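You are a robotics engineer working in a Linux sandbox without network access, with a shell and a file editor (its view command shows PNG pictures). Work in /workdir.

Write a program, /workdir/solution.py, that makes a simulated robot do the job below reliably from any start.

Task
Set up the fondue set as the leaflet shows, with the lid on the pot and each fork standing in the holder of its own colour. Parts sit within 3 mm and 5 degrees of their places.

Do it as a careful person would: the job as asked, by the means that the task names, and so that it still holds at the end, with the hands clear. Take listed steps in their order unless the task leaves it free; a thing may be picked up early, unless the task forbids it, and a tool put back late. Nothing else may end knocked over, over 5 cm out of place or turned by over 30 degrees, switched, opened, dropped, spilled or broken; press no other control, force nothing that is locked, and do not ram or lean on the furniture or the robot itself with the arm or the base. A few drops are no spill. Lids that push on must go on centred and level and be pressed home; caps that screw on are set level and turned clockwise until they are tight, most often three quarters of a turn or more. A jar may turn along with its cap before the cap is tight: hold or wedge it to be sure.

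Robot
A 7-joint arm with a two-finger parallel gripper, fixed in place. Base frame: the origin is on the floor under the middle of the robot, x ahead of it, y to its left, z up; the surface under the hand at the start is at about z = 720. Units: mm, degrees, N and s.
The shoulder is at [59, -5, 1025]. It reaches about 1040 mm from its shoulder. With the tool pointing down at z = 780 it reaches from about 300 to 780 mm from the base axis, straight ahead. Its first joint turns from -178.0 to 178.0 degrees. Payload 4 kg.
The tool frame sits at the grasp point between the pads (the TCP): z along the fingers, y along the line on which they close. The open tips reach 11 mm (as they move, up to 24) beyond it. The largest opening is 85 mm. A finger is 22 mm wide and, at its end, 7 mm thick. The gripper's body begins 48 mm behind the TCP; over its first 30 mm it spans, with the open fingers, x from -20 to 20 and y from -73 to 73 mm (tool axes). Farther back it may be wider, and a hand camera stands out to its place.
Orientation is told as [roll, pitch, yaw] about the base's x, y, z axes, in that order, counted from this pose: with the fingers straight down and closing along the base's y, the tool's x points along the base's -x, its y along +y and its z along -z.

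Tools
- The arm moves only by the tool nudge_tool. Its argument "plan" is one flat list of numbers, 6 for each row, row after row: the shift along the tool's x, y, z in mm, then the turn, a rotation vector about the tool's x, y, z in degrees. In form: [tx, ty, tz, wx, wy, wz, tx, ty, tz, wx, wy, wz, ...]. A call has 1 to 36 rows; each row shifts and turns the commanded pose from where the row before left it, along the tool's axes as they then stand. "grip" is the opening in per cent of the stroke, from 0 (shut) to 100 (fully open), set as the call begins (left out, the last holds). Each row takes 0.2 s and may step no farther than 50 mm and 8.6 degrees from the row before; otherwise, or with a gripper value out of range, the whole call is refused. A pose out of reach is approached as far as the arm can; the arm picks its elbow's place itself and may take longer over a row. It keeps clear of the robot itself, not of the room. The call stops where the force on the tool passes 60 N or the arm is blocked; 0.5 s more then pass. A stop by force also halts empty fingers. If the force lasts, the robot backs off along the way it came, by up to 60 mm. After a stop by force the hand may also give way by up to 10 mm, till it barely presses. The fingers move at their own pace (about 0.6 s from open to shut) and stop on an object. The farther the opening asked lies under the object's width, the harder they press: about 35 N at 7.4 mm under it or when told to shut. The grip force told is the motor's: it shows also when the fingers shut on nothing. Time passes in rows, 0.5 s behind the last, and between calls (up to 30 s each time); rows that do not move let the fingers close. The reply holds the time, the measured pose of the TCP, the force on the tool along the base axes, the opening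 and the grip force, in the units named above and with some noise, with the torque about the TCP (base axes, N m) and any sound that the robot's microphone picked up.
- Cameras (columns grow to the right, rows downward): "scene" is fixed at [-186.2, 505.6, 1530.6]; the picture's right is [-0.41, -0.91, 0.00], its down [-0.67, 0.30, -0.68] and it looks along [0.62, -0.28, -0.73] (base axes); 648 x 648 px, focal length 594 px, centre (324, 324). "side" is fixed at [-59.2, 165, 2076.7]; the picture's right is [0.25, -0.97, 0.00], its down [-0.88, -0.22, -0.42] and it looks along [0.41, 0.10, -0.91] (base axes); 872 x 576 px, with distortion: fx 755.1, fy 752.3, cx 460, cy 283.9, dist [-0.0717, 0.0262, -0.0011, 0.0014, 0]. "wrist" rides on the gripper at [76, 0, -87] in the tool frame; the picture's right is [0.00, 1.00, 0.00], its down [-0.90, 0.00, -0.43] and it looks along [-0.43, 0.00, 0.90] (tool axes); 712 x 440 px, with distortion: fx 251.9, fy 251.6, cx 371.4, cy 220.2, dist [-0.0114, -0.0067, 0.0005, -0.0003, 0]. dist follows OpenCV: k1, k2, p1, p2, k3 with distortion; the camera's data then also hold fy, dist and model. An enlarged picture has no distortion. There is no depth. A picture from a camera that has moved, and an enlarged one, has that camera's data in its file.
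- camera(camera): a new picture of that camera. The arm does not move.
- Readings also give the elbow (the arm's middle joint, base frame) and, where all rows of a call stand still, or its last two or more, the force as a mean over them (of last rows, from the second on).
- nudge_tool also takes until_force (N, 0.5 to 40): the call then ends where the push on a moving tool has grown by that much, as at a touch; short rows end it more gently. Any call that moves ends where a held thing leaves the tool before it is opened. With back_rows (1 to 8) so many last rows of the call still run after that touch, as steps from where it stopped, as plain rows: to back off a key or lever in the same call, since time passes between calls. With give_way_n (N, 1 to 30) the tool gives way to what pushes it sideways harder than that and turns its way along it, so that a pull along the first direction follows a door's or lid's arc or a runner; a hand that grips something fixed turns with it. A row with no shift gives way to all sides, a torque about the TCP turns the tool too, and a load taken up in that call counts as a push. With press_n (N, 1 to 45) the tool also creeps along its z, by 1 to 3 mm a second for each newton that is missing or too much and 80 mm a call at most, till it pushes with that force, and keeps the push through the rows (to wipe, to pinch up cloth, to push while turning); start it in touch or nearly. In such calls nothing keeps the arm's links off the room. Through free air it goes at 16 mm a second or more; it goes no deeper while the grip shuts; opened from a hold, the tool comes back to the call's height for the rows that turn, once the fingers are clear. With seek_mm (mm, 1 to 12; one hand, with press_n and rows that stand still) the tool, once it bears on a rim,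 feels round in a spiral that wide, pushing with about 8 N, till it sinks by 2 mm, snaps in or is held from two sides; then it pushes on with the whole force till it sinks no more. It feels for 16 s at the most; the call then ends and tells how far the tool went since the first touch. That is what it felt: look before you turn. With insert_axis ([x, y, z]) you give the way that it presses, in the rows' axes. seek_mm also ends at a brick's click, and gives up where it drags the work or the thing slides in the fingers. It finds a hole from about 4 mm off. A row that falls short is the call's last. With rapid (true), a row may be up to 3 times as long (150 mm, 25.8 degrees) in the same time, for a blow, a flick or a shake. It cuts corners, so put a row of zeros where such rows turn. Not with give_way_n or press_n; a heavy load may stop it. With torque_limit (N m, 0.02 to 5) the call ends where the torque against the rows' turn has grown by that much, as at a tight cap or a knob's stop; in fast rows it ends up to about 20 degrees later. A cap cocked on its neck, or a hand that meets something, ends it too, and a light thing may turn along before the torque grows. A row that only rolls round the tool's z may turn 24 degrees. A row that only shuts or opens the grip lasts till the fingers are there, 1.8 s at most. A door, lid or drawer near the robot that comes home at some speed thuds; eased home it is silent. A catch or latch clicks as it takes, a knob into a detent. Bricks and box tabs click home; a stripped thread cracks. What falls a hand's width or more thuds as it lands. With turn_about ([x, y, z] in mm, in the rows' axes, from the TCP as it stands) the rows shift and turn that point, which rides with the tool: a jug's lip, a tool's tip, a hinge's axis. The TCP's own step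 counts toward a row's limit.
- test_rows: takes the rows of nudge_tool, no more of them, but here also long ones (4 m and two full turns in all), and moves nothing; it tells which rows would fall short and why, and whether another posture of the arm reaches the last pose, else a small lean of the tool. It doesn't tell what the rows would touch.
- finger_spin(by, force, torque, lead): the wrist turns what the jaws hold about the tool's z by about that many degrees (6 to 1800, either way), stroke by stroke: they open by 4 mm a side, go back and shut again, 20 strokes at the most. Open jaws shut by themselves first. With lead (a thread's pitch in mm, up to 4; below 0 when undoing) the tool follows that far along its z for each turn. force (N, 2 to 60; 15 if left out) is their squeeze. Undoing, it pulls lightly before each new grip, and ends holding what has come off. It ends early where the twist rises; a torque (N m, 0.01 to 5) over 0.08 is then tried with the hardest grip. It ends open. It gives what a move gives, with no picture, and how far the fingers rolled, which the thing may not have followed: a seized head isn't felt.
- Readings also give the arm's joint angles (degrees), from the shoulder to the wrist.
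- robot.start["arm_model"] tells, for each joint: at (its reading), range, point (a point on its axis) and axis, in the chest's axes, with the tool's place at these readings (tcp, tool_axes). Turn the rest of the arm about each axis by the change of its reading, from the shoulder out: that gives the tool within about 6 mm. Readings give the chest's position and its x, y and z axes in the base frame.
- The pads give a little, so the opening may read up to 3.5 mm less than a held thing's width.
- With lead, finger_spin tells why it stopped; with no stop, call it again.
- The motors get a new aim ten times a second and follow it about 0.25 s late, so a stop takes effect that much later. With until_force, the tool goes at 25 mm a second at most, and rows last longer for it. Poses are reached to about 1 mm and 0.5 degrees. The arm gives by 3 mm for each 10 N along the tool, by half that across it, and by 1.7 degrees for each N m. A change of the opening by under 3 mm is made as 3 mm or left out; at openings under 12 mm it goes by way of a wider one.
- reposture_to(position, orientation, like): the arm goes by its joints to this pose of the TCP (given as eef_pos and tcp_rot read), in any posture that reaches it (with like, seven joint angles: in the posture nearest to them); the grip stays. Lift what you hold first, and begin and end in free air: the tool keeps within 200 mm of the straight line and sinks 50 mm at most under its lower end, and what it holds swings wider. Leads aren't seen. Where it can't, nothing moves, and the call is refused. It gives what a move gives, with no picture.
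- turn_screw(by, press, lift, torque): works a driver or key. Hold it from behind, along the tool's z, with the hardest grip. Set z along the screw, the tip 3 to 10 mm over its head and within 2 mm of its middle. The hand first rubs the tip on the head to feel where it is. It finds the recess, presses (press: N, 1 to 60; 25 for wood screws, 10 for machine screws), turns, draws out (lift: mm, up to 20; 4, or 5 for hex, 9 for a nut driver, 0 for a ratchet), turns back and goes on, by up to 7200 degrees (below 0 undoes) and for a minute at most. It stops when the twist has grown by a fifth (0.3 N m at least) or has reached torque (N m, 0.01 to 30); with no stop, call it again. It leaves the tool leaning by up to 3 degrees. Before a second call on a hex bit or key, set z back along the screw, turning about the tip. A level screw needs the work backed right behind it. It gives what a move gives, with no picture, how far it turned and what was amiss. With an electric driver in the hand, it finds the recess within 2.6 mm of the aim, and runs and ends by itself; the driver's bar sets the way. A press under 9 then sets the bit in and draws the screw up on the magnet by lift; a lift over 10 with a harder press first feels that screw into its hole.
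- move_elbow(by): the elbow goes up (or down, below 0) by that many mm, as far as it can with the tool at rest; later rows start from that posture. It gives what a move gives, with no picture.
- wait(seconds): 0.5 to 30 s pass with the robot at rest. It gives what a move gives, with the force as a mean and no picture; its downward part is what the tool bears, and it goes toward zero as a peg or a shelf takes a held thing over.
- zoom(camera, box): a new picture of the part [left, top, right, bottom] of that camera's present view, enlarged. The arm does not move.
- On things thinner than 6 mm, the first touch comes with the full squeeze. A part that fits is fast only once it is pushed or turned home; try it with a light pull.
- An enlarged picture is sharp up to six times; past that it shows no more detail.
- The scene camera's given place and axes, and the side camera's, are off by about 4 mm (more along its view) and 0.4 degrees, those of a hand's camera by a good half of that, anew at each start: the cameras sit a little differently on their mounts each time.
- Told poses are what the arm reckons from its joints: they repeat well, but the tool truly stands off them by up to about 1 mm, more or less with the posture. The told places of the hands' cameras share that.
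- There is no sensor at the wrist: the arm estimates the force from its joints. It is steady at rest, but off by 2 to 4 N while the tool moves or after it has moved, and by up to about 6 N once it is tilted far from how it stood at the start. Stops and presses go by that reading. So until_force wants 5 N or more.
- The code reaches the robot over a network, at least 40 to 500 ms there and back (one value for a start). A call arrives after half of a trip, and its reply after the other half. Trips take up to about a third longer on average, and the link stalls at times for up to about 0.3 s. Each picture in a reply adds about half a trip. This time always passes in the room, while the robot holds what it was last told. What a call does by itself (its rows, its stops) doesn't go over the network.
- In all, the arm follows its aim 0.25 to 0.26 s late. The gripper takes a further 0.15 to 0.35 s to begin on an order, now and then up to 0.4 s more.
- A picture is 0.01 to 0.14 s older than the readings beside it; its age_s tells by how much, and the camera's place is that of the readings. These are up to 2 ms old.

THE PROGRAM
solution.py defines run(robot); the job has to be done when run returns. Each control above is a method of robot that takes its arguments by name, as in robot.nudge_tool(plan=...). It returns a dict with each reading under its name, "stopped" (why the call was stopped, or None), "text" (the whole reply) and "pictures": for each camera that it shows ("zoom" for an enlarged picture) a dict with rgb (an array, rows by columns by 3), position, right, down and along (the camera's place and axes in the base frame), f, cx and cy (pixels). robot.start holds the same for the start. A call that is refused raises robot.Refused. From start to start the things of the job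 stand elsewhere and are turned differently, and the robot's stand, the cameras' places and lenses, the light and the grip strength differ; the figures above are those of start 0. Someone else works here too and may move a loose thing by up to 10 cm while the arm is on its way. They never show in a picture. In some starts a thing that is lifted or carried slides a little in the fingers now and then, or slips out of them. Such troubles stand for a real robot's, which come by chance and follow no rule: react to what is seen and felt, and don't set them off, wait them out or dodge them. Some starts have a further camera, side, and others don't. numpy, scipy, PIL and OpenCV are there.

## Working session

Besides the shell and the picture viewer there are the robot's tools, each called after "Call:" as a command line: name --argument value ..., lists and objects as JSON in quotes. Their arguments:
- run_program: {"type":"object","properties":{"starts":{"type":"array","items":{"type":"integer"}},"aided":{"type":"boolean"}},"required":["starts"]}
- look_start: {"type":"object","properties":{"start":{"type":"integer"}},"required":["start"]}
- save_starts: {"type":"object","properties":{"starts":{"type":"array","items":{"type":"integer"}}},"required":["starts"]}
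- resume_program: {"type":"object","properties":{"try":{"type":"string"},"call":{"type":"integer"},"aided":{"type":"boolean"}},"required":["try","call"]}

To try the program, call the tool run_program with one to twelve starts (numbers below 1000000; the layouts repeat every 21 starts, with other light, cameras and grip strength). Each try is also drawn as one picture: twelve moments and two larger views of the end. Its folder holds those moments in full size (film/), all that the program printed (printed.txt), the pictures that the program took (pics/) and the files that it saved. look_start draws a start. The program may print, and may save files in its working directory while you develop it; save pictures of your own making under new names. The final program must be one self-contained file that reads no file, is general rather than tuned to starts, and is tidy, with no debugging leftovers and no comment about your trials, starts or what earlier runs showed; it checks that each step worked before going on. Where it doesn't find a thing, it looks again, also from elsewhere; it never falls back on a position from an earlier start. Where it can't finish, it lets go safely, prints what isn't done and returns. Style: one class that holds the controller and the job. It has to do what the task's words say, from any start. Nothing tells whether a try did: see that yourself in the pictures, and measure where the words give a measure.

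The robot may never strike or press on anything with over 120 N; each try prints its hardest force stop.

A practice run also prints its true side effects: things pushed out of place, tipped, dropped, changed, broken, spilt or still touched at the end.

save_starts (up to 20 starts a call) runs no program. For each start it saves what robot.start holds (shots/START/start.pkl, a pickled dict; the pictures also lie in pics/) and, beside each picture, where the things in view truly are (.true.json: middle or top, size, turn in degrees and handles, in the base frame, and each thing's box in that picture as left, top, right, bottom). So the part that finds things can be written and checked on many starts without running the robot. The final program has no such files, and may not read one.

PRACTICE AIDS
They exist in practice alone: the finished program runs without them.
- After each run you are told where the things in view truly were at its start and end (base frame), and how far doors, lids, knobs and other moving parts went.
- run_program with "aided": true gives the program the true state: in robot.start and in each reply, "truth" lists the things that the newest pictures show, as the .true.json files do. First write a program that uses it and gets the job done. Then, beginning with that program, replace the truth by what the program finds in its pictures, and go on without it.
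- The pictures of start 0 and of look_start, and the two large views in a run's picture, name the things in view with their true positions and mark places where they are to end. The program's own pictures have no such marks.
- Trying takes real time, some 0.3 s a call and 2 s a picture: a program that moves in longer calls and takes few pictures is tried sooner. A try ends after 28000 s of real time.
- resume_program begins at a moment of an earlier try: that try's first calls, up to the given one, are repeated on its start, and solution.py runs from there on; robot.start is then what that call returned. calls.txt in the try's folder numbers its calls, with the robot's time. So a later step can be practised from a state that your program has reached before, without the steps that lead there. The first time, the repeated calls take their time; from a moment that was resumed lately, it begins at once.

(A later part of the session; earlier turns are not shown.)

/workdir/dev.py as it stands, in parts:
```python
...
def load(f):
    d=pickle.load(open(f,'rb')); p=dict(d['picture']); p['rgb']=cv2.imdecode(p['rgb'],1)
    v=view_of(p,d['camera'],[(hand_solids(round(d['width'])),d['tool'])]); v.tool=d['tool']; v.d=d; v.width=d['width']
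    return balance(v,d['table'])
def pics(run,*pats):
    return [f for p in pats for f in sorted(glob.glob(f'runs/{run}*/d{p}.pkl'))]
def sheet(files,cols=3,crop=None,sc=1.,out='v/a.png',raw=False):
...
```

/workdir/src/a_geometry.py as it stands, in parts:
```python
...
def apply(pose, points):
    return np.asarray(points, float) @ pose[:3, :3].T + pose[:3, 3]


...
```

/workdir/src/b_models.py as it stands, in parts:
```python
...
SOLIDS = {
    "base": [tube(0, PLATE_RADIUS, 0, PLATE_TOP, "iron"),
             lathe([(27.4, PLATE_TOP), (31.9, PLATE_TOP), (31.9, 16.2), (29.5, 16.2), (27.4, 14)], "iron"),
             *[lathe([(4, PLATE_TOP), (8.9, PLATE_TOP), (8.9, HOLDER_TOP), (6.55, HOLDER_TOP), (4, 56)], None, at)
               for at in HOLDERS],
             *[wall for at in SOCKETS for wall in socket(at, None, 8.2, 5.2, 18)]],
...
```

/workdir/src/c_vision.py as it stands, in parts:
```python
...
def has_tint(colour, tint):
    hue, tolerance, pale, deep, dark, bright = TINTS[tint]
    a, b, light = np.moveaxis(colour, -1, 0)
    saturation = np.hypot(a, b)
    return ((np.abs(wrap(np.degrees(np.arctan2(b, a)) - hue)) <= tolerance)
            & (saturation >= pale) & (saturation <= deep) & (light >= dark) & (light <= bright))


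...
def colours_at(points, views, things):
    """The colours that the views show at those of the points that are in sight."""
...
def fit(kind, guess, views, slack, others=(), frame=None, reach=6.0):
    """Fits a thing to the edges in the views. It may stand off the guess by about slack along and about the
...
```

Call:
run_program --starts '[100,101,102,103,105,106,107,108,109,110,111,112]'

```text
start 100: the program ran to its end; ended at 182 s after 91 calls; force stops 0; side effects: none; picture: runs/034_start100/film.png
truly, at the start (base frame, mm): fondue stand base middle [479.0, 245.0, 749.0], turned -45.0 degrees; burner cup middle [212.0, 213.0, 734.0], turned -33.0 degrees; fuel tin middle [290.0, 177.0, 738.0], turned 21.0 degrees; flame collar middle [496.0, 22.0, 728.0], turned -18.0 degrees; bowed leg middle [444.0, 571.0, 781.0], turned 42.0 degrees; bowed leg middle [479.0, 532.0, 781.0], turned 42.0 degrees; bowed leg middle [513.0, 494.0, 781.0], turned 42.0 degrees; pot ring middle [342.0, 413.0, 725.0], turned -23.0 degrees; fondue pot middle [790.0, 67.0, 751.0], turned -19.0 degrees; pot lid middle [607.0, -59.0, 740.0], turned -35.0 degrees; red fondue fork middle [254.0, 338.0, 808.0], turned -45.0 degrees; yellow fondue fork middle [192.0, 338.0, 808.0], turned -45.0 degrees; green fondue fork middle [284.0, 308.0, 808.0], turned -45.0 degrees; blue fondue fork middle [222.0, 307.0, 808.0], turned -45.0 degrees; white fondue fork middle [253.0, 277.0, 808.0], turned -45.0 degrees; orange fondue fork middle [223.0, 369.0, 808.0], turned -45.0 degrees
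truly, at the end (base frame, mm): fondue stand base middle [479.0, 245.0, 749.0], turned -45.0 degrees; burner cup middle [190.0, 265.0, 734.0], turned -34.0 degrees; fuel tin middle [290.0, 177.0, 738.0], turned 21.0 degrees; flame collar middle [496.0, 22.0, 728.0], turned -18.0 degrees; bowed leg middle [444.0, 571.0, 781.0], turned 42.0 degrees; bowed leg middle [479.0, 532.0, 781.0], turned 42.0 degrees; bowed leg middle [513.0, 494.0, 781.0], turned 42.0 degrees; pot ring middle [342.0, 413.0, 725.0], turned -23.0 degrees; fondue pot middle [790.0, 67.0, 751.0], turned -19.0 degrees; pot lid middle [607.0, -59.0, 740.0], turned -35.0 degrees; red fondue fork middle [254.0, 338.0, 808.0], turned -45.0 degrees; yellow fondue fork middle [192.0, 338.0, 808.0], turned -45.0 degrees; green fondue fork middle [284.0, 308.0, 808.0], turned -45.0 degrees; blue fondue fork middle [222.0, 307.0, 808.0], turned -45.0 degrees; white fondue fork middle [253.0, 277.0, 808.0], turned -45.0 degrees; orange fondue fork middle [223.0, 369.0, 808.0], turned -45.0 degrees
Stopped: the cup is not to be found.
Not in place: cup, tin, collar, first leg, second leg, third leg, ring, pot, lid, red fork, orange fork, yellow fork, green fork, blue fork, white fork.

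start 101: the program ran to its end; ended at 682 s after 316 calls; force stops 0; side effects: none; picture: runs/034_start101/film.png
truly, at the start (base frame, mm): fondue stand base middle [549.0, 245.0, 749.0], turned -45.0 degrees; burner cup middle [360.0, 202.0, 734.0], turned 36.0 degrees; fuel tin middle [435.0, 98.0, 738.0], turned -37.0 degrees; flame collar middle [524.0, 39.0, 728.0], turned 131.0 degrees; bowed leg middle [524.0, 537.0, 781.0], turned 40.0 degrees; bowed leg middle [557.0, 497.0, 781.0], turned 40.0 degrees; bowed leg middle [591.0, 458.0, 781.0], turned 40.0 degrees; pot ring middle [415.0, 411.0, 725.0], turned -28.0 degrees; fondue pot middle [829.0, 79.0, 751.0], turned -48.0 degrees; pot lid middle [656.0, -13.0, 740.0], turned 41.0 degrees; red fondue fork middle [285.0, 335.0, 808.0], turned -38.0 degrees; yellow fondue fork middle [224.0, 326.0, 808.0], turned -38.0 degrees; green fondue fork middle [319.0, 308.0, 808.0], turned -38.0 degrees; blue fondue fork middle [258.0, 300.0, 808.0], turned -38.0 degrees; white fondue fork middle [292.0, 274.0, 808.0], turned -38.0 degrees; orange fondue fork middle [251.0, 361.0, 808.0], turned -38.0 degrees
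truly, at the end (base frame, mm): fondue stand base middle [549.0, 245.0, 749.0], turned -45.0 degrees; burner cup middle [550.0, 245.0, 743.0], turned 67.0 degrees; fuel tin middle [551.0, 245.0, 751.0], turned -23.0 degrees; flame collar middle [551.0, 244.0, 765.0], turned 135.0 degrees; bowed leg middle [499.0, 195.0, 778.0], turned -135.0 degrees; bowed leg middle [531.0, 314.0, 778.0], turned 105.0 degrees; bowed leg middle [618.0, 227.0, 778.0], turned -15.0 degrees; pot ring middle [543.0, 239.0, 819.0], turned -45.0 degrees; fondue pot middle [551.0, 245.0, 849.0], turned 45.0 degrees; pot lid middle [551.0, 245.0, 894.0], turned 70.0 degrees; red fondue fork middle [475.0, 320.0, 812.0], turned -180.0 degrees; yellow fondue fork middle [451.0, 280.0, 812.0], turned -165.0 degrees; green fondue fork middle [450.0, 233.0, 811.0], turned -135.0 degrees; blue fondue fork middle [540.0, 144.0, 811.0], turned 59.0 degrees; white fondue fork middle [587.0, 150.0, 811.0], turned -73.0 degrees; orange fondue fork middle [624.0, 176.0, 811.0], turned -46.0 degrees
The fondue set is set up.

start 102: the program ran to its end; ended at 968 s after 401 calls; force stops 0; side effects: none; picture: runs/034_start102/film.png
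truly, at the start (base frame, mm): fondue stand base middle [527.0, 241.0, 749.0], turned -48.0 degrees; burner cup middle [309.0, 211.0, 734.0], turned -154.0 degrees; fuel tin middle [362.0, 144.0, 738.0], turned -38.0 degrees; flame collar middle [397.0, 64.0, 728.0], turned -45.0 degrees; bowed leg middle [438.0, 575.0, 781.0], turned 39.0 degrees; bowed leg middle [470.0, 534.0, 781.0], turned 39.0 degrees; bowed leg middle [503.0, 494.0, 781.0], turned 39.0 degrees; pot ring middle [362.0, 426.0, 725.0], turned -142.0 degrees; fondue pot middle [757.0, 60.0, 751.0], turned 152.0 degrees; pot lid middle [578.0, -39.0, 740.0], turned 0.0 degrees; red fondue fork middle [242.0, 334.0, 808.0], turned -49.0 degrees; yellow fondue fork middle [180.0, 338.0, 808.0], turned -49.0 degrees; green fondue fork middle [270.0, 302.0, 808.0], turned -49.0 degrees; blue fondue fork middle [208.0, 305.0, 808.0], turned -49.0 degrees; white fondue fork middle [237.0, 273.0, 808.0], turned -49.0 degrees; orange fondue fork middle [213.0, 367.0, 808.0], turned -49.0 degrees
truly, at the end (base frame, mm): fondue stand base middle [527.0, 241.0, 749.0], turned -48.0 degrees; burner cup middle [528.0, 242.0, 743.0], turned -156.0 degrees; fuel tin middle [528.0, 241.0, 751.0], turned -41.0 degrees; flame collar middle [528.0, 241.0, 765.0], turned -48.0 degrees; bowed leg middle [474.0, 194.0, 778.0], turned -138.0 degrees; bowed leg middle [512.0, 311.0, 778.0], turned 102.0 degrees; bowed leg middle [595.0, 219.0, 778.0], turned -18.0 degrees; pot ring middle [535.0, 238.0, 819.0], turned 72.0 degrees; fondue pot middle [527.0, 241.0, 849.0], turned -137.0 degrees; pot lid middle [527.0, 241.0, 894.0], turned 28.0 degrees; red fondue fork middle [460.0, 317.0, 811.0], turned 87.0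 degrees; yellow fondue fork middle [430.0, 281.0, 811.0], turned -93.0 degrees; green fondue fork middle [423.0, 241.0, 811.0], turned 42.0 degrees; blue fondue fork middle [514.0, 140.0, 811.0], turned 56.0 degrees; white fondue fork middle [554.0, 143.0, 812.0], turned 88.0 degrees; orange fondue fork middle [595.0, 166.0, 811.0], turned -109.0 degrees
The fondue set is set up.

start 103: the program ran to its end; ended at 829 s after 369 calls; force stops 0; side effects: none; picture: runs/034_start103/film.png
truly, at the start (base frame, mm): fondue stand base middle [549.0, 245.0, 749.0], turned -45.0 degrees; burner cup middle [316.0, 204.0, 734.0], turned 137.0 degrees; fuel tin middle [412.0, 120.0, 738.0], turned 32.0 degrees; flame collar middle [500.0, 46.0, 728.0], turned -43.0 degrees; bowed leg middle [511.0, 546.0, 781.0], turned 48.0 degrees; bowed leg middle [550.0, 511.0, 781.0], turned 48.0 degrees; bowed leg middle [588.0, 477.0, 781.0], turned 48.0 degrees; pot ring middle [413.0, 413.0, 725.0], turned -23.0 degrees; fondue pot middle [819.0, 85.0, 751.0], turned -19.0 degrees; pot lid middle [656.0, -48.0, 740.0], turned -178.0 degrees; red fondue fork middle [324.0, 338.0, 808.0], turned -45.0 degrees; yellow fondue fork middle [263.0, 338.0, 808.0], turned -45.0 degrees; green fondue fork middle [355.0, 308.0, 808.0], turned -45.0 degrees; blue fondue fork middle [293.0, 307.0, 808.0], turned -45.0 degrees; white fondue fork middle [324.0, 277.0, 808.0], turned -45.0 degrees; orange fondue fork middle [294.0, 369.0, 808.0], turned -45.0 degrees
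truly, at the end (base frame, mm): fondue stand base middle [549.0, 245.0, 749.0], turned -45.0 degrees; burner cup middle [550.0, 246.0, 743.0], turned -176.0 degrees; fuel tin middle [551.0, 246.0, 751.0], turned 61.0 degrees; flame collar middle [551.0, 246.0, 765.0], turned -15.0 degrees; bowed leg middle [499.0, 195.0, 778.0], turned -135.0 degrees; bowed leg middle [531.0, 314.0, 778.0], turned 105.0 degrees; bowed leg middle [618.0, 227.0, 778.0], turned -15.0 degrees; pot ring middle [543.0, 239.0, 819.0], turned -45.0 degrees; fondue pot middle [550.0, 245.0, 849.0], turned 45.0 degrees; pot lid middle [551.0, 245.0, 894.0], turned -148.0 degrees; red fondue fork middle [477.0, 314.0, 811.0], turned -180.0 degrees; yellow fondue fork middle [451.0, 277.0, 811.0], turned 150.0 degrees; green fondue fork middle [450.0, 239.0, 812.0], turned -132.0 degrees; blue fondue fork middle [540.0, 140.0, 811.0], turned 163.0 degrees; white fondue fork middle [583.0, 146.0, 812.0], turned 105.0 degrees; orange fondue fork middle [621.0, 174.0, 811.0], turned -105.0 degrees
The fondue set is set up.

start 105: the program ran to its end; ended at 671 s after 303 calls; force stops 0; side effects: none; picture: runs/034_start105/film.png
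truly, at the start (base frame, mm): fondue stand base middle [479.0, 316.0, 749.0], turned -45.0 degrees; burner cup middle [179.0, 298.0, 734.0], turned -131.0 degrees; fuel tin middle [272.0, 278.0, 738.0], turned -45.0 degrees; flame collar middle [386.0, 113.0, 728.0], turned 76.0 degrees; bowed leg middle [443.0, 624.0, 781.0], turned 40.0 degrees; bowed leg middle [476.0, 584.0, 781.0], turned 40.0 degrees; bowed leg middle [510.0, 545.0, 781.0], turned 40.0 degrees; pot ring middle [342.0, 484.0, 725.0], turned -23.0 degrees; fondue pot middle [706.0, 185.0, 751.0], turned 53.0 degrees; pot lid middle [563.0, 28.0, 740.0], turned -28.0 degrees; red fondue fork middle [242.0, 407.0, 808.0], turned -45.0 degrees; yellow fondue fork middle [181.0, 407.0, 808.0], turned -45.0 degrees; green fondue fork middle [272.0, 377.0, 808.0], turned -45.0 degrees; blue fondue fork middle [211.0, 376.0, 808.0], turned -45.0 degrees; white fondue fork middle [241.0, 346.0, 808.0], turned -45.0 degrees; orange fondue fork middle [212.0, 438.0, 808.0], turned -45.0 degrees
truly, at the end (base frame, mm): fondue stand base middle [479.0, 316.0, 749.0], turned -45.0 degrees; burner cup middle [479.0, 317.0, 743.0], turned -176.0 degrees; fuel tin middle [479.0, 317.0, 751.0], turned 105.0 degrees; flame collar middle [479.0, 318.0, 765.0], turned 105.0 degrees; bowed leg middle [428.0, 266.0, 778.0], turned -135.0 degrees; bowed leg middle [460.0, 385.0, 778.0], turned 105.0 degrees; bowed leg middle [548.0, 298.0, 778.0], turned -15.0 degrees; pot ring middle [472.0, 310.0, 819.0], turned -45.0 degrees; fondue pot middle [480.0, 317.0, 849.0], turned 46.0 degrees; pot lid middle [480.0, 317.0, 894.0], turned 1.0 degrees; red fondue fork middle [403.0, 390.0, 812.0], turned 0.0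 degrees; yellow fondue fork middle [386.0, 353.0, 811.0], turned -45.0 degrees; green fondue fork middle [378.0, 307.0, 811.0], turned -135.0 degrees; blue fondue fork middle [468.0, 213.0, 812.0], turned -135.0 degrees; white fondue fork middle [513.0, 220.0, 811.0], turned -75.0 degrees; orange fondue fork middle [553.0, 247.0, 812.0], turned -90.0 degrees
The fondue set is set up.

start 106: the program ran to its end; ended at 602 s after 305 calls; force stops 0; side effects: none; picture: runs/034_start106/film.png
truly, at the start (base frame, mm): fondue stand base middle [514.0, 351.0, 749.0], turned -45.0 degrees; burner cup middle [295.0, 300.0, 734.0], turned 89.0 degrees; fuel tin middle [331.0, 211.0, 738.0], turned -9.0 degrees; flame collar middle [473.0, 141.0, 728.0], turned -23.0 degrees; bowed leg middle [498.0, 661.0, 781.0], turned 43.0 degrees; bowed leg middle [533.0, 622.0, 781.0], turned 43.0 degrees; bowed leg middle [569.0, 584.0, 781.0], turned 43.0 degrees; pot ring middle [378.0, 519.0, 725.0], turned -23.0 degrees; fondue pot middle [696.0, 199.0, 751.0], turned -48.0 degrees; pot lid middle [601.0, 59.0, 740.0], turned -53.0 degrees; red fondue fork middle [246.0, 436.0, 808.0], turned -49.0 degrees; yellow fondue fork middle [185.0, 439.0, 808.0], turned -49.0 degrees; green fondue fork middle [275.0, 404.0, 808.0], turned -49.0 degrees; blue fondue fork middle [213.0, 407.0, 808.0], turned -49.0 degrees; white fondue fork middle [242.0, 375.0, 808.0], turned -49.0 degrees; orange fondue fork middle [218.0, 468.0, 808.0], turned -49.0 degrees
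truly, at the end (base frame, mm): fondue stand base middle [514.0, 351.0, 749.0], turned -45.0 degrees; burner cup middle [515.0, 352.0, 743.0], turned 88.0 degrees; fuel tin middle [515.0, 351.0, 751.0], turned -24.0 degrees; flame collar middle [515.0, 351.0, 765.0], turned -15.0 degrees; bowed leg middle [464.0, 301.0, 778.0], turned -135.0 degrees; bowed leg middle [496.0, 420.0, 778.0], turned 105.0 degrees; bowed leg middle [583.0, 333.0, 778.0], turned -15.0 degrees; pot ring middle [509.0, 346.0, 819.0], turned -45.0 degrees; fondue pot middle [515.0, 352.0, 849.0], turned 44.0 degrees; pot lid middle [515.0, 352.0, 894.0], turned -8.0 degrees; red fondue fork middle [442.0, 423.0, 811.0], turned 0.0 degrees; yellow fondue fork middle [417.0, 386.0, 812.0], turned -45.0 degrees; green fondue fork middle [412.0, 343.0, 811.0], turned 45.0 degrees; blue fondue fork middle [507.0, 253.0, 812.0], turned -180.0 degrees; white fondue fork middle [546.0, 255.0, 811.0], turned 103.0 degrees; orange fondue fork middle [586.0, 280.0, 811.0], turned -106.0 degrees
The fondue set is set up.

start 107: the program ran to its end; ended at 636 s after 339 calls; force stops 0; side effects: none; picture: runs/034_start107/film.png
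truly, at the start (base frame, mm): fondue stand base middle [534.0, 248.0, 749.0], turned -43.0 degrees; burner cup middle [357.0, 165.0, 734.0], turned -132.0 degrees; fuel tin middle [420.0, 117.0, 738.0], turned -38.0 degrees; flame collar middle [450.0, 40.0, 728.0], turned -139.0 degrees; bowed leg middle [491.0, 570.0, 781.0], turned 43.0 degrees; bowed leg middle [527.0, 532.0, 781.0], turned 43.0 degrees; bowed leg middle [563.0, 494.0, 781.0], turned 43.0 degrees; pot ring middle [397.0, 458.0, 725.0], turned -47.0 degrees; fondue pot middle [798.0, 126.0, 751.0], turned -37.0 degrees; pot lid middle [686.0, -20.0, 740.0], turned -64.0 degrees; red fondue fork middle [288.0, 337.0, 808.0], turned -43.0 degrees; yellow fondue fork middle [227.0, 334.0, 808.0], turned -43.0 degrees; green fondue fork middle [319.0, 308.0, 808.0], turned -43.0 degrees; blue fondue fork middle [258.0, 305.0, 808.0], turned -43.0 degrees; white fondue fork middle [289.0, 276.0, 808.0], turned -43.0 degrees; orange fondue fork middle [256.0, 366.0, 808.0], turned -43.0 degrees
truly, at the end (base frame, mm): fondue stand base middle [534.0, 248.0, 749.0], turned -43.0 degrees; burner cup middle [534.0, 247.0, 743.0], turned -100.0 degrees; flame collar middle [535.0, 248.0, 765.0], turned -133.0 degrees; bowed leg middle [485.0, 196.0, 778.0], turned -133.0 degrees; bowed leg middle [513.0, 316.0, 778.0], turned 107.0 degrees; bowed leg middle [603.0, 231.0, 778.0], turned -13.0 degrees; pot ring middle [528.0, 242.0, 819.0], turned -43.0 degrees; fondue pot middle [534.0, 248.0, 849.0], turned 46.0 degrees; pot lid middle [534.0, 248.0, 894.0], turned -31.0 degrees; red fondue fork middle [455.0, 319.0, 811.0], turned 92.0 degrees; yellow fondue fork middle [438.0, 278.0, 812.0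], turned -29.0 degrees; green fondue fork middle [432.0, 236.0, 811.0], turned -134.0 degrees; blue fondue fork middle [528.0, 146.0, 811.0], turned -119.0 degrees; white fondue fork middle [575.0, 154.0, 811.0], turned 104.0 degrees; orange fondue fork middle [612.0, 178.0, 811.0], turned -88.0 degrees; fork block middle [275.0, 323.0, 743.0], turned -44.0 degrees
Stopped: the green fork is not to be found.
Not in place: green fork.

start 108: the program ran to its end; ended at 586 s after 330 calls; force stops 0; side effects: none; picture: runs/034_start108/film.png
truly, at the start (base frame, mm): fondue stand base middle [479.0, 316.0, 749.0], turned -45.0 degrees; burner cup middle [277.0, 271.0, 734.0], turned 41.0 degrees; fuel tin middle [347.0, 201.0, 738.0], turned -62.0 degrees; flame collar middle [423.0, 109.0, 728.0], turned -172.0 degrees; bowed leg middle [475.0, 590.0, 781.0], turned 39.0 degrees; bowed leg middle [507.0, 550.0, 781.0], turned 39.0 degrees; bowed leg middle [540.0, 509.0, 781.0], turned 39.0 degrees; pot ring middle [342.0, 484.0, 725.0], turned -23.0 degrees; fondue pot middle [746.0, 219.0, 751.0], turned 172.0 degrees; pot lid middle [609.0, 45.0, 740.0], turned 94.0 degrees; red fondue fork middle [245.0, 398.0, 808.0], turned -54.0 degrees; yellow fondue fork middle [184.0, 407.0, 808.0], turned -54.0 degrees; green fondue fork middle [270.0, 364.0, 808.0], turned -54.0 degrees; blue fondue fork middle [210.0, 372.0, 808.0], turned -54.0 degrees; white fondue fork middle [235.0, 338.0, 808.0], turned -54.0 degrees; orange fondue fork middle [219.0, 433.0, 808.0], turned -54.0 degrees
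truly, at the end (base frame, mm): fondue stand base middle [479.0, 316.0, 749.0], turned -45.0 degrees; burner cup middle [479.0, 316.0, 743.0], turned 55.0 degrees; fuel tin middle [480.0, 315.0, 751.0], turned -67.0 degrees; flame collar middle [480.0, 314.0, 765.0], turned -148.0 degrees; bowed leg middle [428.0, 266.0, 778.0], turned -135.0 degrees; bowed leg middle [460.0, 385.0, 778.0], turned 105.0 degrees; bowed leg middle [547.0, 298.0, 778.0], turned -15.0 degrees; pot ring middle [473.0, 311.0, 819.0], turned -45.0 degrees; fondue pot middle [479.0, 317.0, 849.0], turned -135.0 degrees; pot lid middle [480.0, 316.0, 894.0], turned 125.0 degrees; red fondue fork middle [407.0, 385.0, 812.0], turned -1.0 degrees; yellow fondue fork middle [381.0, 354.0, 812.0], turned -45.0 degrees; green fondue fork middle [380.0, 305.0, 811.0], turned -135.0 degrees; blue fondue fork middle [469.0, 217.0, 812.0], turned -71.0 degrees; white fondue fork middle [516.0, 217.0, 812.0], turned 104.0 degrees; orange fondue fork middle [548.0, 244.0, 811.0], turned -90.0 degrees
The fondue set is set up.

start 109: the program ran to its end; ended at 593 s after 307 calls; force stops 0; side effects: none; picture: runs/034_start109/film.png
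truly, at the start (base frame, mm): fondue stand base middle [534.0, 342.0, 749.0], turned -46.0 degrees; burner cup middle [310.0, 299.0, 734.0], turned -54.0 degrees; fuel tin middle [396.0, 210.0, 738.0], turned -13.0 degrees; flame collar middle [474.0, 166.0, 728.0], turned -42.0 degrees; bowed leg middle [501.0, 658.0, 781.0], turned 42.0 degrees; bowed leg middle [536.0, 619.0, 781.0], turned 42.0 degrees; bowed leg middle [571.0, 581.0, 781.0], turned 42.0 degrees; pot ring middle [378.0, 519.0, 725.0], turned -23.0 degrees; fondue pot middle [773.0, 173.0, 751.0], turned -143.0 degrees; pot lid middle [590.0, 56.0, 740.0], turned -14.0 degrees; red fondue fork middle [256.0, 462.0, 808.0], turned -44.0 degrees; yellow fondue fork middle [194.0, 461.0, 808.0], turned -44.0 degrees; green fondue fork middle [286.0, 432.0, 808.0], turned -44.0 degrees; blue fondue fork middle [225.0, 431.0, 808.0], turned -44.0 degrees; white fondue fork middle [256.0, 401.0, 808.0], turned -44.0 degrees; orange fondue fork middle [225.0, 492.0, 808.0], turned -44.0 degrees
truly, at the end (base frame, mm): fondue stand base middle [534.0, 342.0, 749.0], turned -46.0 degrees; burner cup middle [535.0, 343.0, 743.0], turned -115.0 degrees; fuel tin middle [535.0, 343.0, 751.0], turned 16.0 degrees; flame collar middle [535.0, 344.0, 765.0], turned -47.0 degrees; bowed leg middle [482.0, 293.0, 778.0], turned -136.0 degrees; bowed leg middle [518.0, 412.0, 778.0], turned 104.0 degrees; bowed leg middle [603.0, 322.0, 778.0], turned -16.0 degrees; pot ring middle [528.0, 336.0, 819.0], turned -46.0 degrees; fondue pot middle [535.0, 342.0, 849.0], turned -136.0 degrees; pot lid middle [535.0, 342.0, 894.0], turned 15.0 degrees; red fondue fork middle [465.0, 420.0, 811.0], turned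 -4.0 degrees; yellow fondue fork middle [442.0, 382.0, 811.0], turned -49.0 degrees; green fondue fork middle [430.0, 339.0, 811.0], turned 44.0 degrees; blue fondue fork middle [523.0, 238.0, 811.0], turned 176.0 degrees; white fondue fork middle [563.0, 244.0, 811.0], turned -77.0 degrees; orange fondue fork middle [608.0, 268.0, 812.0], turned -106.0 degrees
The fondue set is set up.

start 110: the program ran to its end; ended at 710 s after 311 calls; force stops 0; side effects: none; picture: runs/034_start110/film.png
truly, at the start (base frame, mm): fondue stand base middle [546.0, 202.0, 749.0], turned -45.0 degrees; burner cup middle [366.0, 140.0, 734.0], turned -49.0 degrees; fuel tin middle [406.0, 84.0, 738.0], turned 48.0 degrees; flame collar middle [470.0, 4.0, 728.0], turned -74.0 degrees; bowed leg middle [439.0, 551.0, 781.0], turned 55.0 degrees; bowed leg middle [482.0, 522.0, 781.0], turned 55.0 degrees; bowed leg middle [525.0, 493.0, 781.0], turned 55.0 degrees; pot ring middle [375.0, 387.0, 725.0], turned -20.0 degrees; fondue pot middle [761.0, 91.0, 751.0], turned -51.0 degrees; pot lid middle [640.0, -96.0, 740.0], turned 155.0 degrees; red fondue fork middle [260.0, 291.0, 808.0], turned -26.0 degrees; yellow fondue fork middle [202.0, 271.0, 808.0], turned -26.0 degrees; green fondue fork middle [298.0, 272.0, 808.0], turned -26.0 degrees; blue fondue fork middle [240.0, 252.0, 808.0], turned -26.0 degrees; white fondue fork middle [279.0, 233.0, 808.0], turned -26.0 degrees; orange fondue fork middle [221.0, 310.0, 808.0], turned -26.0 degrees
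truly, at the end (base frame, mm): fondue stand base middle [546.0, 202.0, 749.0], turned -45.0 degrees; burner cup middle [546.0, 203.0, 743.0], turned -123.0 degrees; fuel tin middle [546.0, 203.0, 751.0], turned 48.0 degrees; flame collar middle [547.0, 202.0, 765.0], turned -45.0 degrees; bowed leg middle [496.0, 152.0, 778.0], turned -135.0 degrees; bowed leg middle [527.0, 271.0, 778.0], turned 105.0 degrees; bowed leg middle [615.0, 184.0, 778.0], turned -15.0 degrees; pot ring middle [540.0, 197.0, 819.0], turned -44.0 degrees; fondue pot middle [547.0, 203.0, 849.0], turned 45.0 degrees; pot lid middle [547.0, 203.0, 894.0], turned -175.0 degrees; red fondue fork middle [469.0, 274.0, 811.0], turned 91.0 degrees; yellow fondue fork middle [447.0, 239.0, 812.0], turned -13.0 degrees; green fondue fork middle [442.0, 190.0, 812.0], turned -134.0 degrees; blue fondue fork middle [538.0, 101.0, 811.0], turned 60.0 degrees; white fondue fork middle [580.0, 110.0, 812.0], turned 90.0 degrees; orange fondue fork middle [623.0, 129.0, 811.0], turned -105.0 degrees
The fondue set is set up.

start 111: the program ran to its end; ended at 678 s after 353 calls; force stops 0; side effects: none; picture: runs/034_start111/film.png
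truly, at the start (base frame, mm): fondue stand base middle [471.0, 225.0, 749.0], turned -42.0 degrees; burner cup middle [265.0, 183.0, 734.0], turned -67.0 degrees; fuel tin middle [346.0, 108.0, 738.0], turned -20.0 degrees; flame collar middle [419.0, 33.0, 728.0], turned -46.0 degrees; bowed leg middle [413.0, 568.0, 781.0], turned 42.0 degrees; bowed leg middle [447.0, 529.0, 781.0], turned 42.0 degrees; bowed leg middle [482.0, 490.0, 781.0], turned 42.0 degrees; pot ring middle [342.0, 413.0, 725.0], turned -23.0 degrees; fondue pot middle [703.0, 118.0, 751.0], turned 121.0 degrees; pot lid middle [573.0, -21.0, 740.0], turned -56.0 degrees; red fondue fork middle [254.0, 338.0, 808.0], turned -45.0 degrees; yellow fondue fork middle [192.0, 338.0, 808.0], turned -45.0 degrees; green fondue fork middle [284.0, 308.0, 808.0], turned -45.0 degrees; blue fondue fork middle [222.0, 307.0, 808.0], turned -45.0 degrees; white fondue fork middle [253.0, 277.0, 808.0], turned -45.0 degrees; orange fondue fork middle [223.0, 369.0, 808.0], turned -45.0 degrees
truly, at the end (base frame, mm): fondue stand base middle [471.0, 225.0, 749.0], turned -42.0 degrees; burner cup middle [472.0, 225.0, 743.0], turned -64.0 degrees; fuel tin middle [471.0, 225.0, 751.0], turned -2.0 degrees; flame collar middle [471.0, 225.0, 765.0], turned -12.0 degrees; bowed leg middle [423.0, 172.0, 778.0], turned -132.0 degrees; bowed leg middle [449.0, 293.0, 778.0], turned 108.0 degrees; bowed leg middle [541.0, 209.0, 778.0], turned -12.0 degrees; pot ring middle [465.0, 218.0, 819.0], turned -42.0 degrees; fondue pot middle [472.0, 225.0, 849.0], turned -133.0 degrees; pot lid middle [472.0, 225.0, 894.0], turned -24.0 degrees; red fondue fork middle [392.0, 294.0, 812.0], turned -178.0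 degrees; yellow fondue fork middle [378.0, 255.0, 811.0], turned -88.0 degrees; green fondue fork middle [366.0, 209.0, 812.0], turned 48.0 degrees; blue fondue fork middle [467.0, 119.0, 812.0], turned -133.0 degrees; white fondue fork middle [510.0, 130.0, 811.0], turned 92.0 degrees; orange fondue fork middle [546.0, 156.0, 811.0], turned -87.0 degrees
The fondue set is set up.

start 112: the program ran to its end; ended at 688 s after 308 calls; force stops 0; side effects: none; picture: runs/034_start112/film.png
truly, at the start (base frame, mm): fondue stand base middle [479.0, 316.0, 749.0], turned -45.0 degrees; burner cup middle [289.0, 244.0, 734.0], turned -52.0 degrees; fuel tin middle [376.0, 135.0, 738.0], turned 142.0 degrees; flame collar middle [436.0, 83.0, 728.0], turned -126.0 degrees; bowed leg middle [454.0, 616.0, 781.0], turned 50.0 degrees; bowed leg middle [494.0, 583.0, 781.0], turned 50.0 degrees; bowed leg middle [534.0, 550.0, 781.0], turned 50.0 degrees; pot ring middle [344.0, 486.0, 725.0], turned -28.0 degrees; fondue pot middle [720.0, 216.0, 751.0], turned -64.0 degrees; pot lid middle [569.0, 119.0, 740.0], turned -46.0 degrees; red fondue fork middle [234.0, 403.0, 808.0], turned -52.0 degrees; yellow fondue fork middle [173.0, 410.0, 808.0], turned -52.0 degrees; green fondue fork middle [260.0, 369.0, 808.0], turned -52.0 degrees; blue fondue fork middle [199.0, 376.0, 808.0], turned -52.0 degrees; white fondue fork middle [225.0, 342.0, 808.0], turned -52.0 degrees; orange fondue fork middle [207.0, 437.0, 808.0], turned -52.0 degrees
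truly, at the end (base frame, mm): fondue stand base middle [479.0, 316.0, 749.0], turned -45.0 degrees; burner cup middle [479.0, 316.0, 743.0], turned -112.0 degrees; fuel tin middle [480.0, 316.0, 751.0], turned 172.0 degrees; flame collar middle [480.0, 317.0, 765.0], turned -105.0 degrees; bowed leg middle [429.0, 266.0, 778.0], turned -135.0 degrees; bowed leg middle [460.0, 385.0, 778.0], turned 105.0 degrees; bowed leg middle [548.0, 298.0, 778.0], turned -15.0 degrees; pot ring middle [473.0, 310.0, 819.0], turned -45.0 degrees; fondue pot middle [479.0, 316.0, 849.0], turned 44.0 degrees; pot lid middle [479.0, 316.0, 894.0], turned -31.0 degrees; red fondue fork middle [407.0, 392.0, 811.0], turned -1.0 degrees; yellow fondue fork middle [382.0, 354.0, 812.0], turned -45.0 degrees; green fondue fork middle [379.0, 310.0, 812.0], turned 45.0 degrees; blue fondue fork middle [467.0, 215.0, 812.0], turned -180.0 degrees; white fondue fork middle [511.0, 218.0, 812.0], turned 105.0 degrees; orange fondue fork middle [548.0, 245.0, 812.0], turned -105.0 degrees
The fondue set is set up.
```

```bash
cd /workdir && sed 's/  */ /g' runs/034_start100/log.txt | tail -n +18 | cut -c1-230; echo; sed 's/  */ /g' runs/034_start107/log.txt | tail -24 | cut -c1-230; ls runs/034_start100/*.jpg | tail -32 | xargs -n1 basename | tr '\n' ' '; python3 -c "
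from dev import *
sheet(pics('034_start100','017*','018*','019*','02[0-5]*'),3,sc=.7)"
```

```text
 87.1 #37 LOST cup [228.3 193.3 795.4]
 98.9 #44 on stack cup 0.0
 98.9 #44 again cup [(0.23, [185, 266, 747], 88), (0.21, [197, 278, 761], 92), (0.18, [148, 240, 747], 91), (0.14, [260, 305, 762], 91)] []
 110.5 #50 options [0.17 0.18 0.17]
 110.5 #50 closely cup 0.16 [187.59 267.31 748.88] 
 118.7 #56 options [0.23 0.13 0.23]
 118.7 #56 closely cup 0.24 [190.19 273.57 765.2 ] 
 126.0 #62 options [0.09 0.01 0.05]
 126.0 #62 closely cup 0.01 [261.29 304.86 757.56] 
 142.3 #72 on stack cup 0.3
 142.3 #72 again cup [(0.43, [891, 273, 751], 113), (0.42, [891, 273, 751], 113), (0.39, [816, 658, 775], 106), (0.37, [811, 651, 771], 109)] []
 162.7 #78 options [0.19 0.19 0.2 ]
 162.7 #78 closely cup 0.2 [884.29 277.43 771.16] 
 170.6 #84 options [0.17 0.16 0.14]
 170.6 #84 closely cup 0.16 [860.2 268.6 782.09] 
 179.6 #90 options [0.19 0.19 0.22]
 179.6 #90 closely cup 0.21 [770.71 378.46 752.92] 
 179.6 #90 STOPPED the cup is not to be found

 544.0 #295 way yellow fork 40 0
 549.0 #299 hold firm [ 0.15 1.02 0.24 0.18 0.12 -0.01] foot [0.48 0.55 0.24] [0.73 0.73 0.73 0.73 0.52 0.49 0.26] 12.9
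 549.0 #299 
 549.0 #300 fit base [-0.63 2.51 -0.37 -0.01 0.05 -0.01] support 0.73
 556.7 #302 lowered [-0.26 0.01 -0.41 0.18 0.02 0.27] [-0.2, -1.3, 6.3] [0.12, -0.05, -0.05] 39.6
 559.8 #305 fit yellow fork [ 0.52 0.19 -0.02 -0.16 -1.28 -0. ] support 0.78
 559.8 #305 placed yellow fork [ 0.25 0.21 -0.33 0.01 -1.32 0.27] 
 566.1 #309 fit lid [ 0.17 -0.72 0.1 0.08 0.11 0. ] support 0.43
 566.1 #309 fit green fork [ 1.86 0.36 0.42 0.32 -1.72 0. ] support 0.51
 566.1 #309 fit white fork [-0.58 1.13 -0.11 0.31 0.76 0. ] support 0.68
 566.1 #309 fit red fork [ 1.24 -1.38 0.71 0.53 0.19 -0. ] support 0.52
 566.1 #309 fit blue fork [-0.72 -1.28 -0.66 -0.02 -0.12 0. ] support 0.53
 566.1 #309 fit orange fork [-0.29 -0.74 0.03 0.39 -0.32 0. ] support 0.55
 566.1 #309 fit yellow fork [-0.98 1.99 1.28 -0.32 0.47 0. ] support 0.51
 566.1 #309 ASTRAY ['green fork']
 578.2 #316 on stack green fork 0.4
 578.2 #316 again green fork [(0.38, [433, 233, 815], 0), (0.37, [433, 233, 815], 0), (0.34, [434, 232, 815], 5), (0.24, [434, 233, 908], 180)] []
 592.5 #322 options [0.34 0.37 0.37 0.23 0.2 0.22]
 592.5 #322 closely green fork 0.37 [433.19 235.69 809.72] 
 602.5 #328 options [0.19 0.16 0.14 0.32 0.32 0.32]
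 602.5 #328 closely green fork 0.32 [431.15 235.78 809.32] 
 619.3 #338 on stack green fork 0.28
 619.3 #338 again green fork [(0.27, [435, 237, 813], 1), (0.27, [435, 237, 813], 0), (0.23, [429, 235, 811], 1), (0.15, [434, 238, 907], 177)] []
 619.3 #338 STOPPED the green fork is not to be found
d010_survey.jpg d011_survey.jpg d012_legs.jpg d013_legs.jpg d014_forks.jpg d015_forks.jpg d016_forks.jpg d017_cup.jpg d018_again_cup.jpg d019_again_cup.jpg d020_again_cup.jpg d021_closely_cup.jpg d022_closely_cup.jpg d023_closely_cup.jpg d024_closely_cup.jpg d025_closely_cup.jpg d026_closely_cup.jpg d027_closely_cup.jpg d028_closely_cup.jpg d029_closely_cup.jpg d030_again_cup.jpg d031_again_cup.jpg d032_again_cup.jpg d033_closely_cup.jpg d034_closely_cup.jpg d035_closely_cup.jpg d036_closely_cup.jpg d037_closely_cup.jpg d038_closely_cup.jpg d039_closely_cup.jpg d040_closely_cup.jpg d041_closely_cup.jpg 
```

View /workdir/v/a.png

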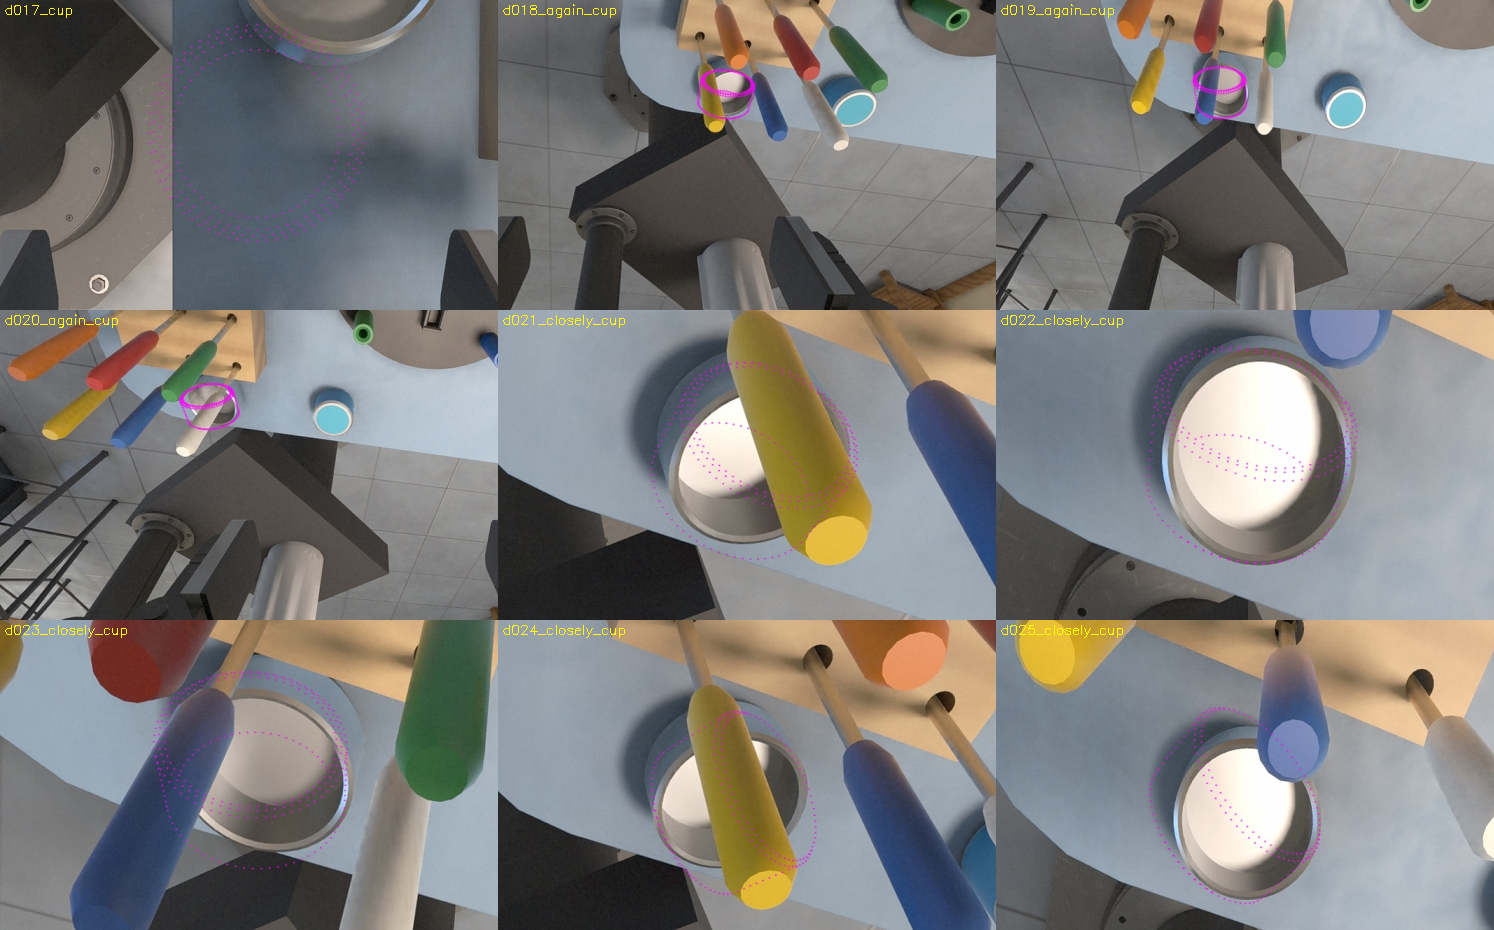

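```bash
cd /workdir && grep -E "green|tints" runs/034_start107/log.txt | sed 's/  */ /g' | head -12 | cut -c1-200; python3 -c "
from dev import *
fs=pics('034_start107','*again*')[:3]+pics('034_start107','*closely*')[:3]
sheet(fs,3,sc=.7)
for f in fs:
    v=load(f); name,pose=v.d['items'][0]; o=[(SOLIDS[n],p) for n,p in v.d['poses'].items() if n not in (name,'leaflet')]
    c=colours_at(apply(pose,SOLIDS['fork'][0].skin),[v],[(SOLIDS[name],pose),*o])
    print(len(c),has_tint(c,'green').mean().round(2),'hue',np.percentile(np.degrees(np.arctan2(c[:,1],c[:,0])),[10,50,90]),'sat',np.percentile(np.hypot(c[:,0],c[:,1]),[10,50,90]), fit(name,pose,[v],[1,1,1,1,1,.01],o)[1].round(2))
"
```

```text
 33.0 #14 tints ['blue', 'white', 'orange', 'green', 'yellow', 'red'] [0.8 0.9 0.84 0.97 0.91 0.93] [0. 0. 0.03 0. 0. 0. ]
 83.2 #34 tints ['green', 'white', 'red', 'blue', 'orange', 'yellow'] [0.66 0.75 0.63 0.64 0.78 0.7 ] [0.09 0. 0.22 0.06 0.11 0.19]
 361.1 #197 grasp green fork twist 42.64 lean 3.82 bend 39.99 width 13 cost 0.0
 366.2 #200 fit green fork [ 1.72 -1.96 -0.04 -1.08 -0.93 -0. ] support 0.87
 374.8 #205 lower green fork twist -29.72 lean 0.15 bend 49.87
 374.8 #205 way green fork 40 0
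 391.8 #215 fit green fork [-0.01 -0.54 -0.05 -0.22 -0.15 -0. ] support 0.81
 391.8 #215 placed green fork [ 1.13 -0.06 0.09 -0.12 -0.24 -0.18] 
 566.1 #309 fit green fork [ 1.86 0.36 0.42 0.32 -1.72 0. ] support 0.51
 566.1 #309 ASTRAY ['green fork']
 578.2 #316 on stack green fork 0.4
 578.2 #316 again green fork [(0.38, [433, 233, 815], 0), (0.37, [433, 233, 815], 0), (0.34, [434, 232, 815], 5), (0.24, [434, 233, 908], 180)] []
162 0.63 hue [-157.3  -141.12  170.56] sat [0.28 0.68 0.91] 0.9
185 0.56 hue [-141.26 -124.13  163.28] sat [0.26 0.43 0.96] 0.76
191 0.59 hue [-167.33 -141.59  162.29] sat [0.24 0.52 1.03] 0.69
189 0.77 hue [-167.73 -137.98  161.7 ] sat [0.31 0.66 0.9 ] 0.84
165 0.58 hue [-171.56 -141.25  175.24] sat [0.04 0.5  0.71] 0.87
185 0.65 hue [-163.21 -139.02  145.06] sat [0.25 0.6  1.02] 0.64
```

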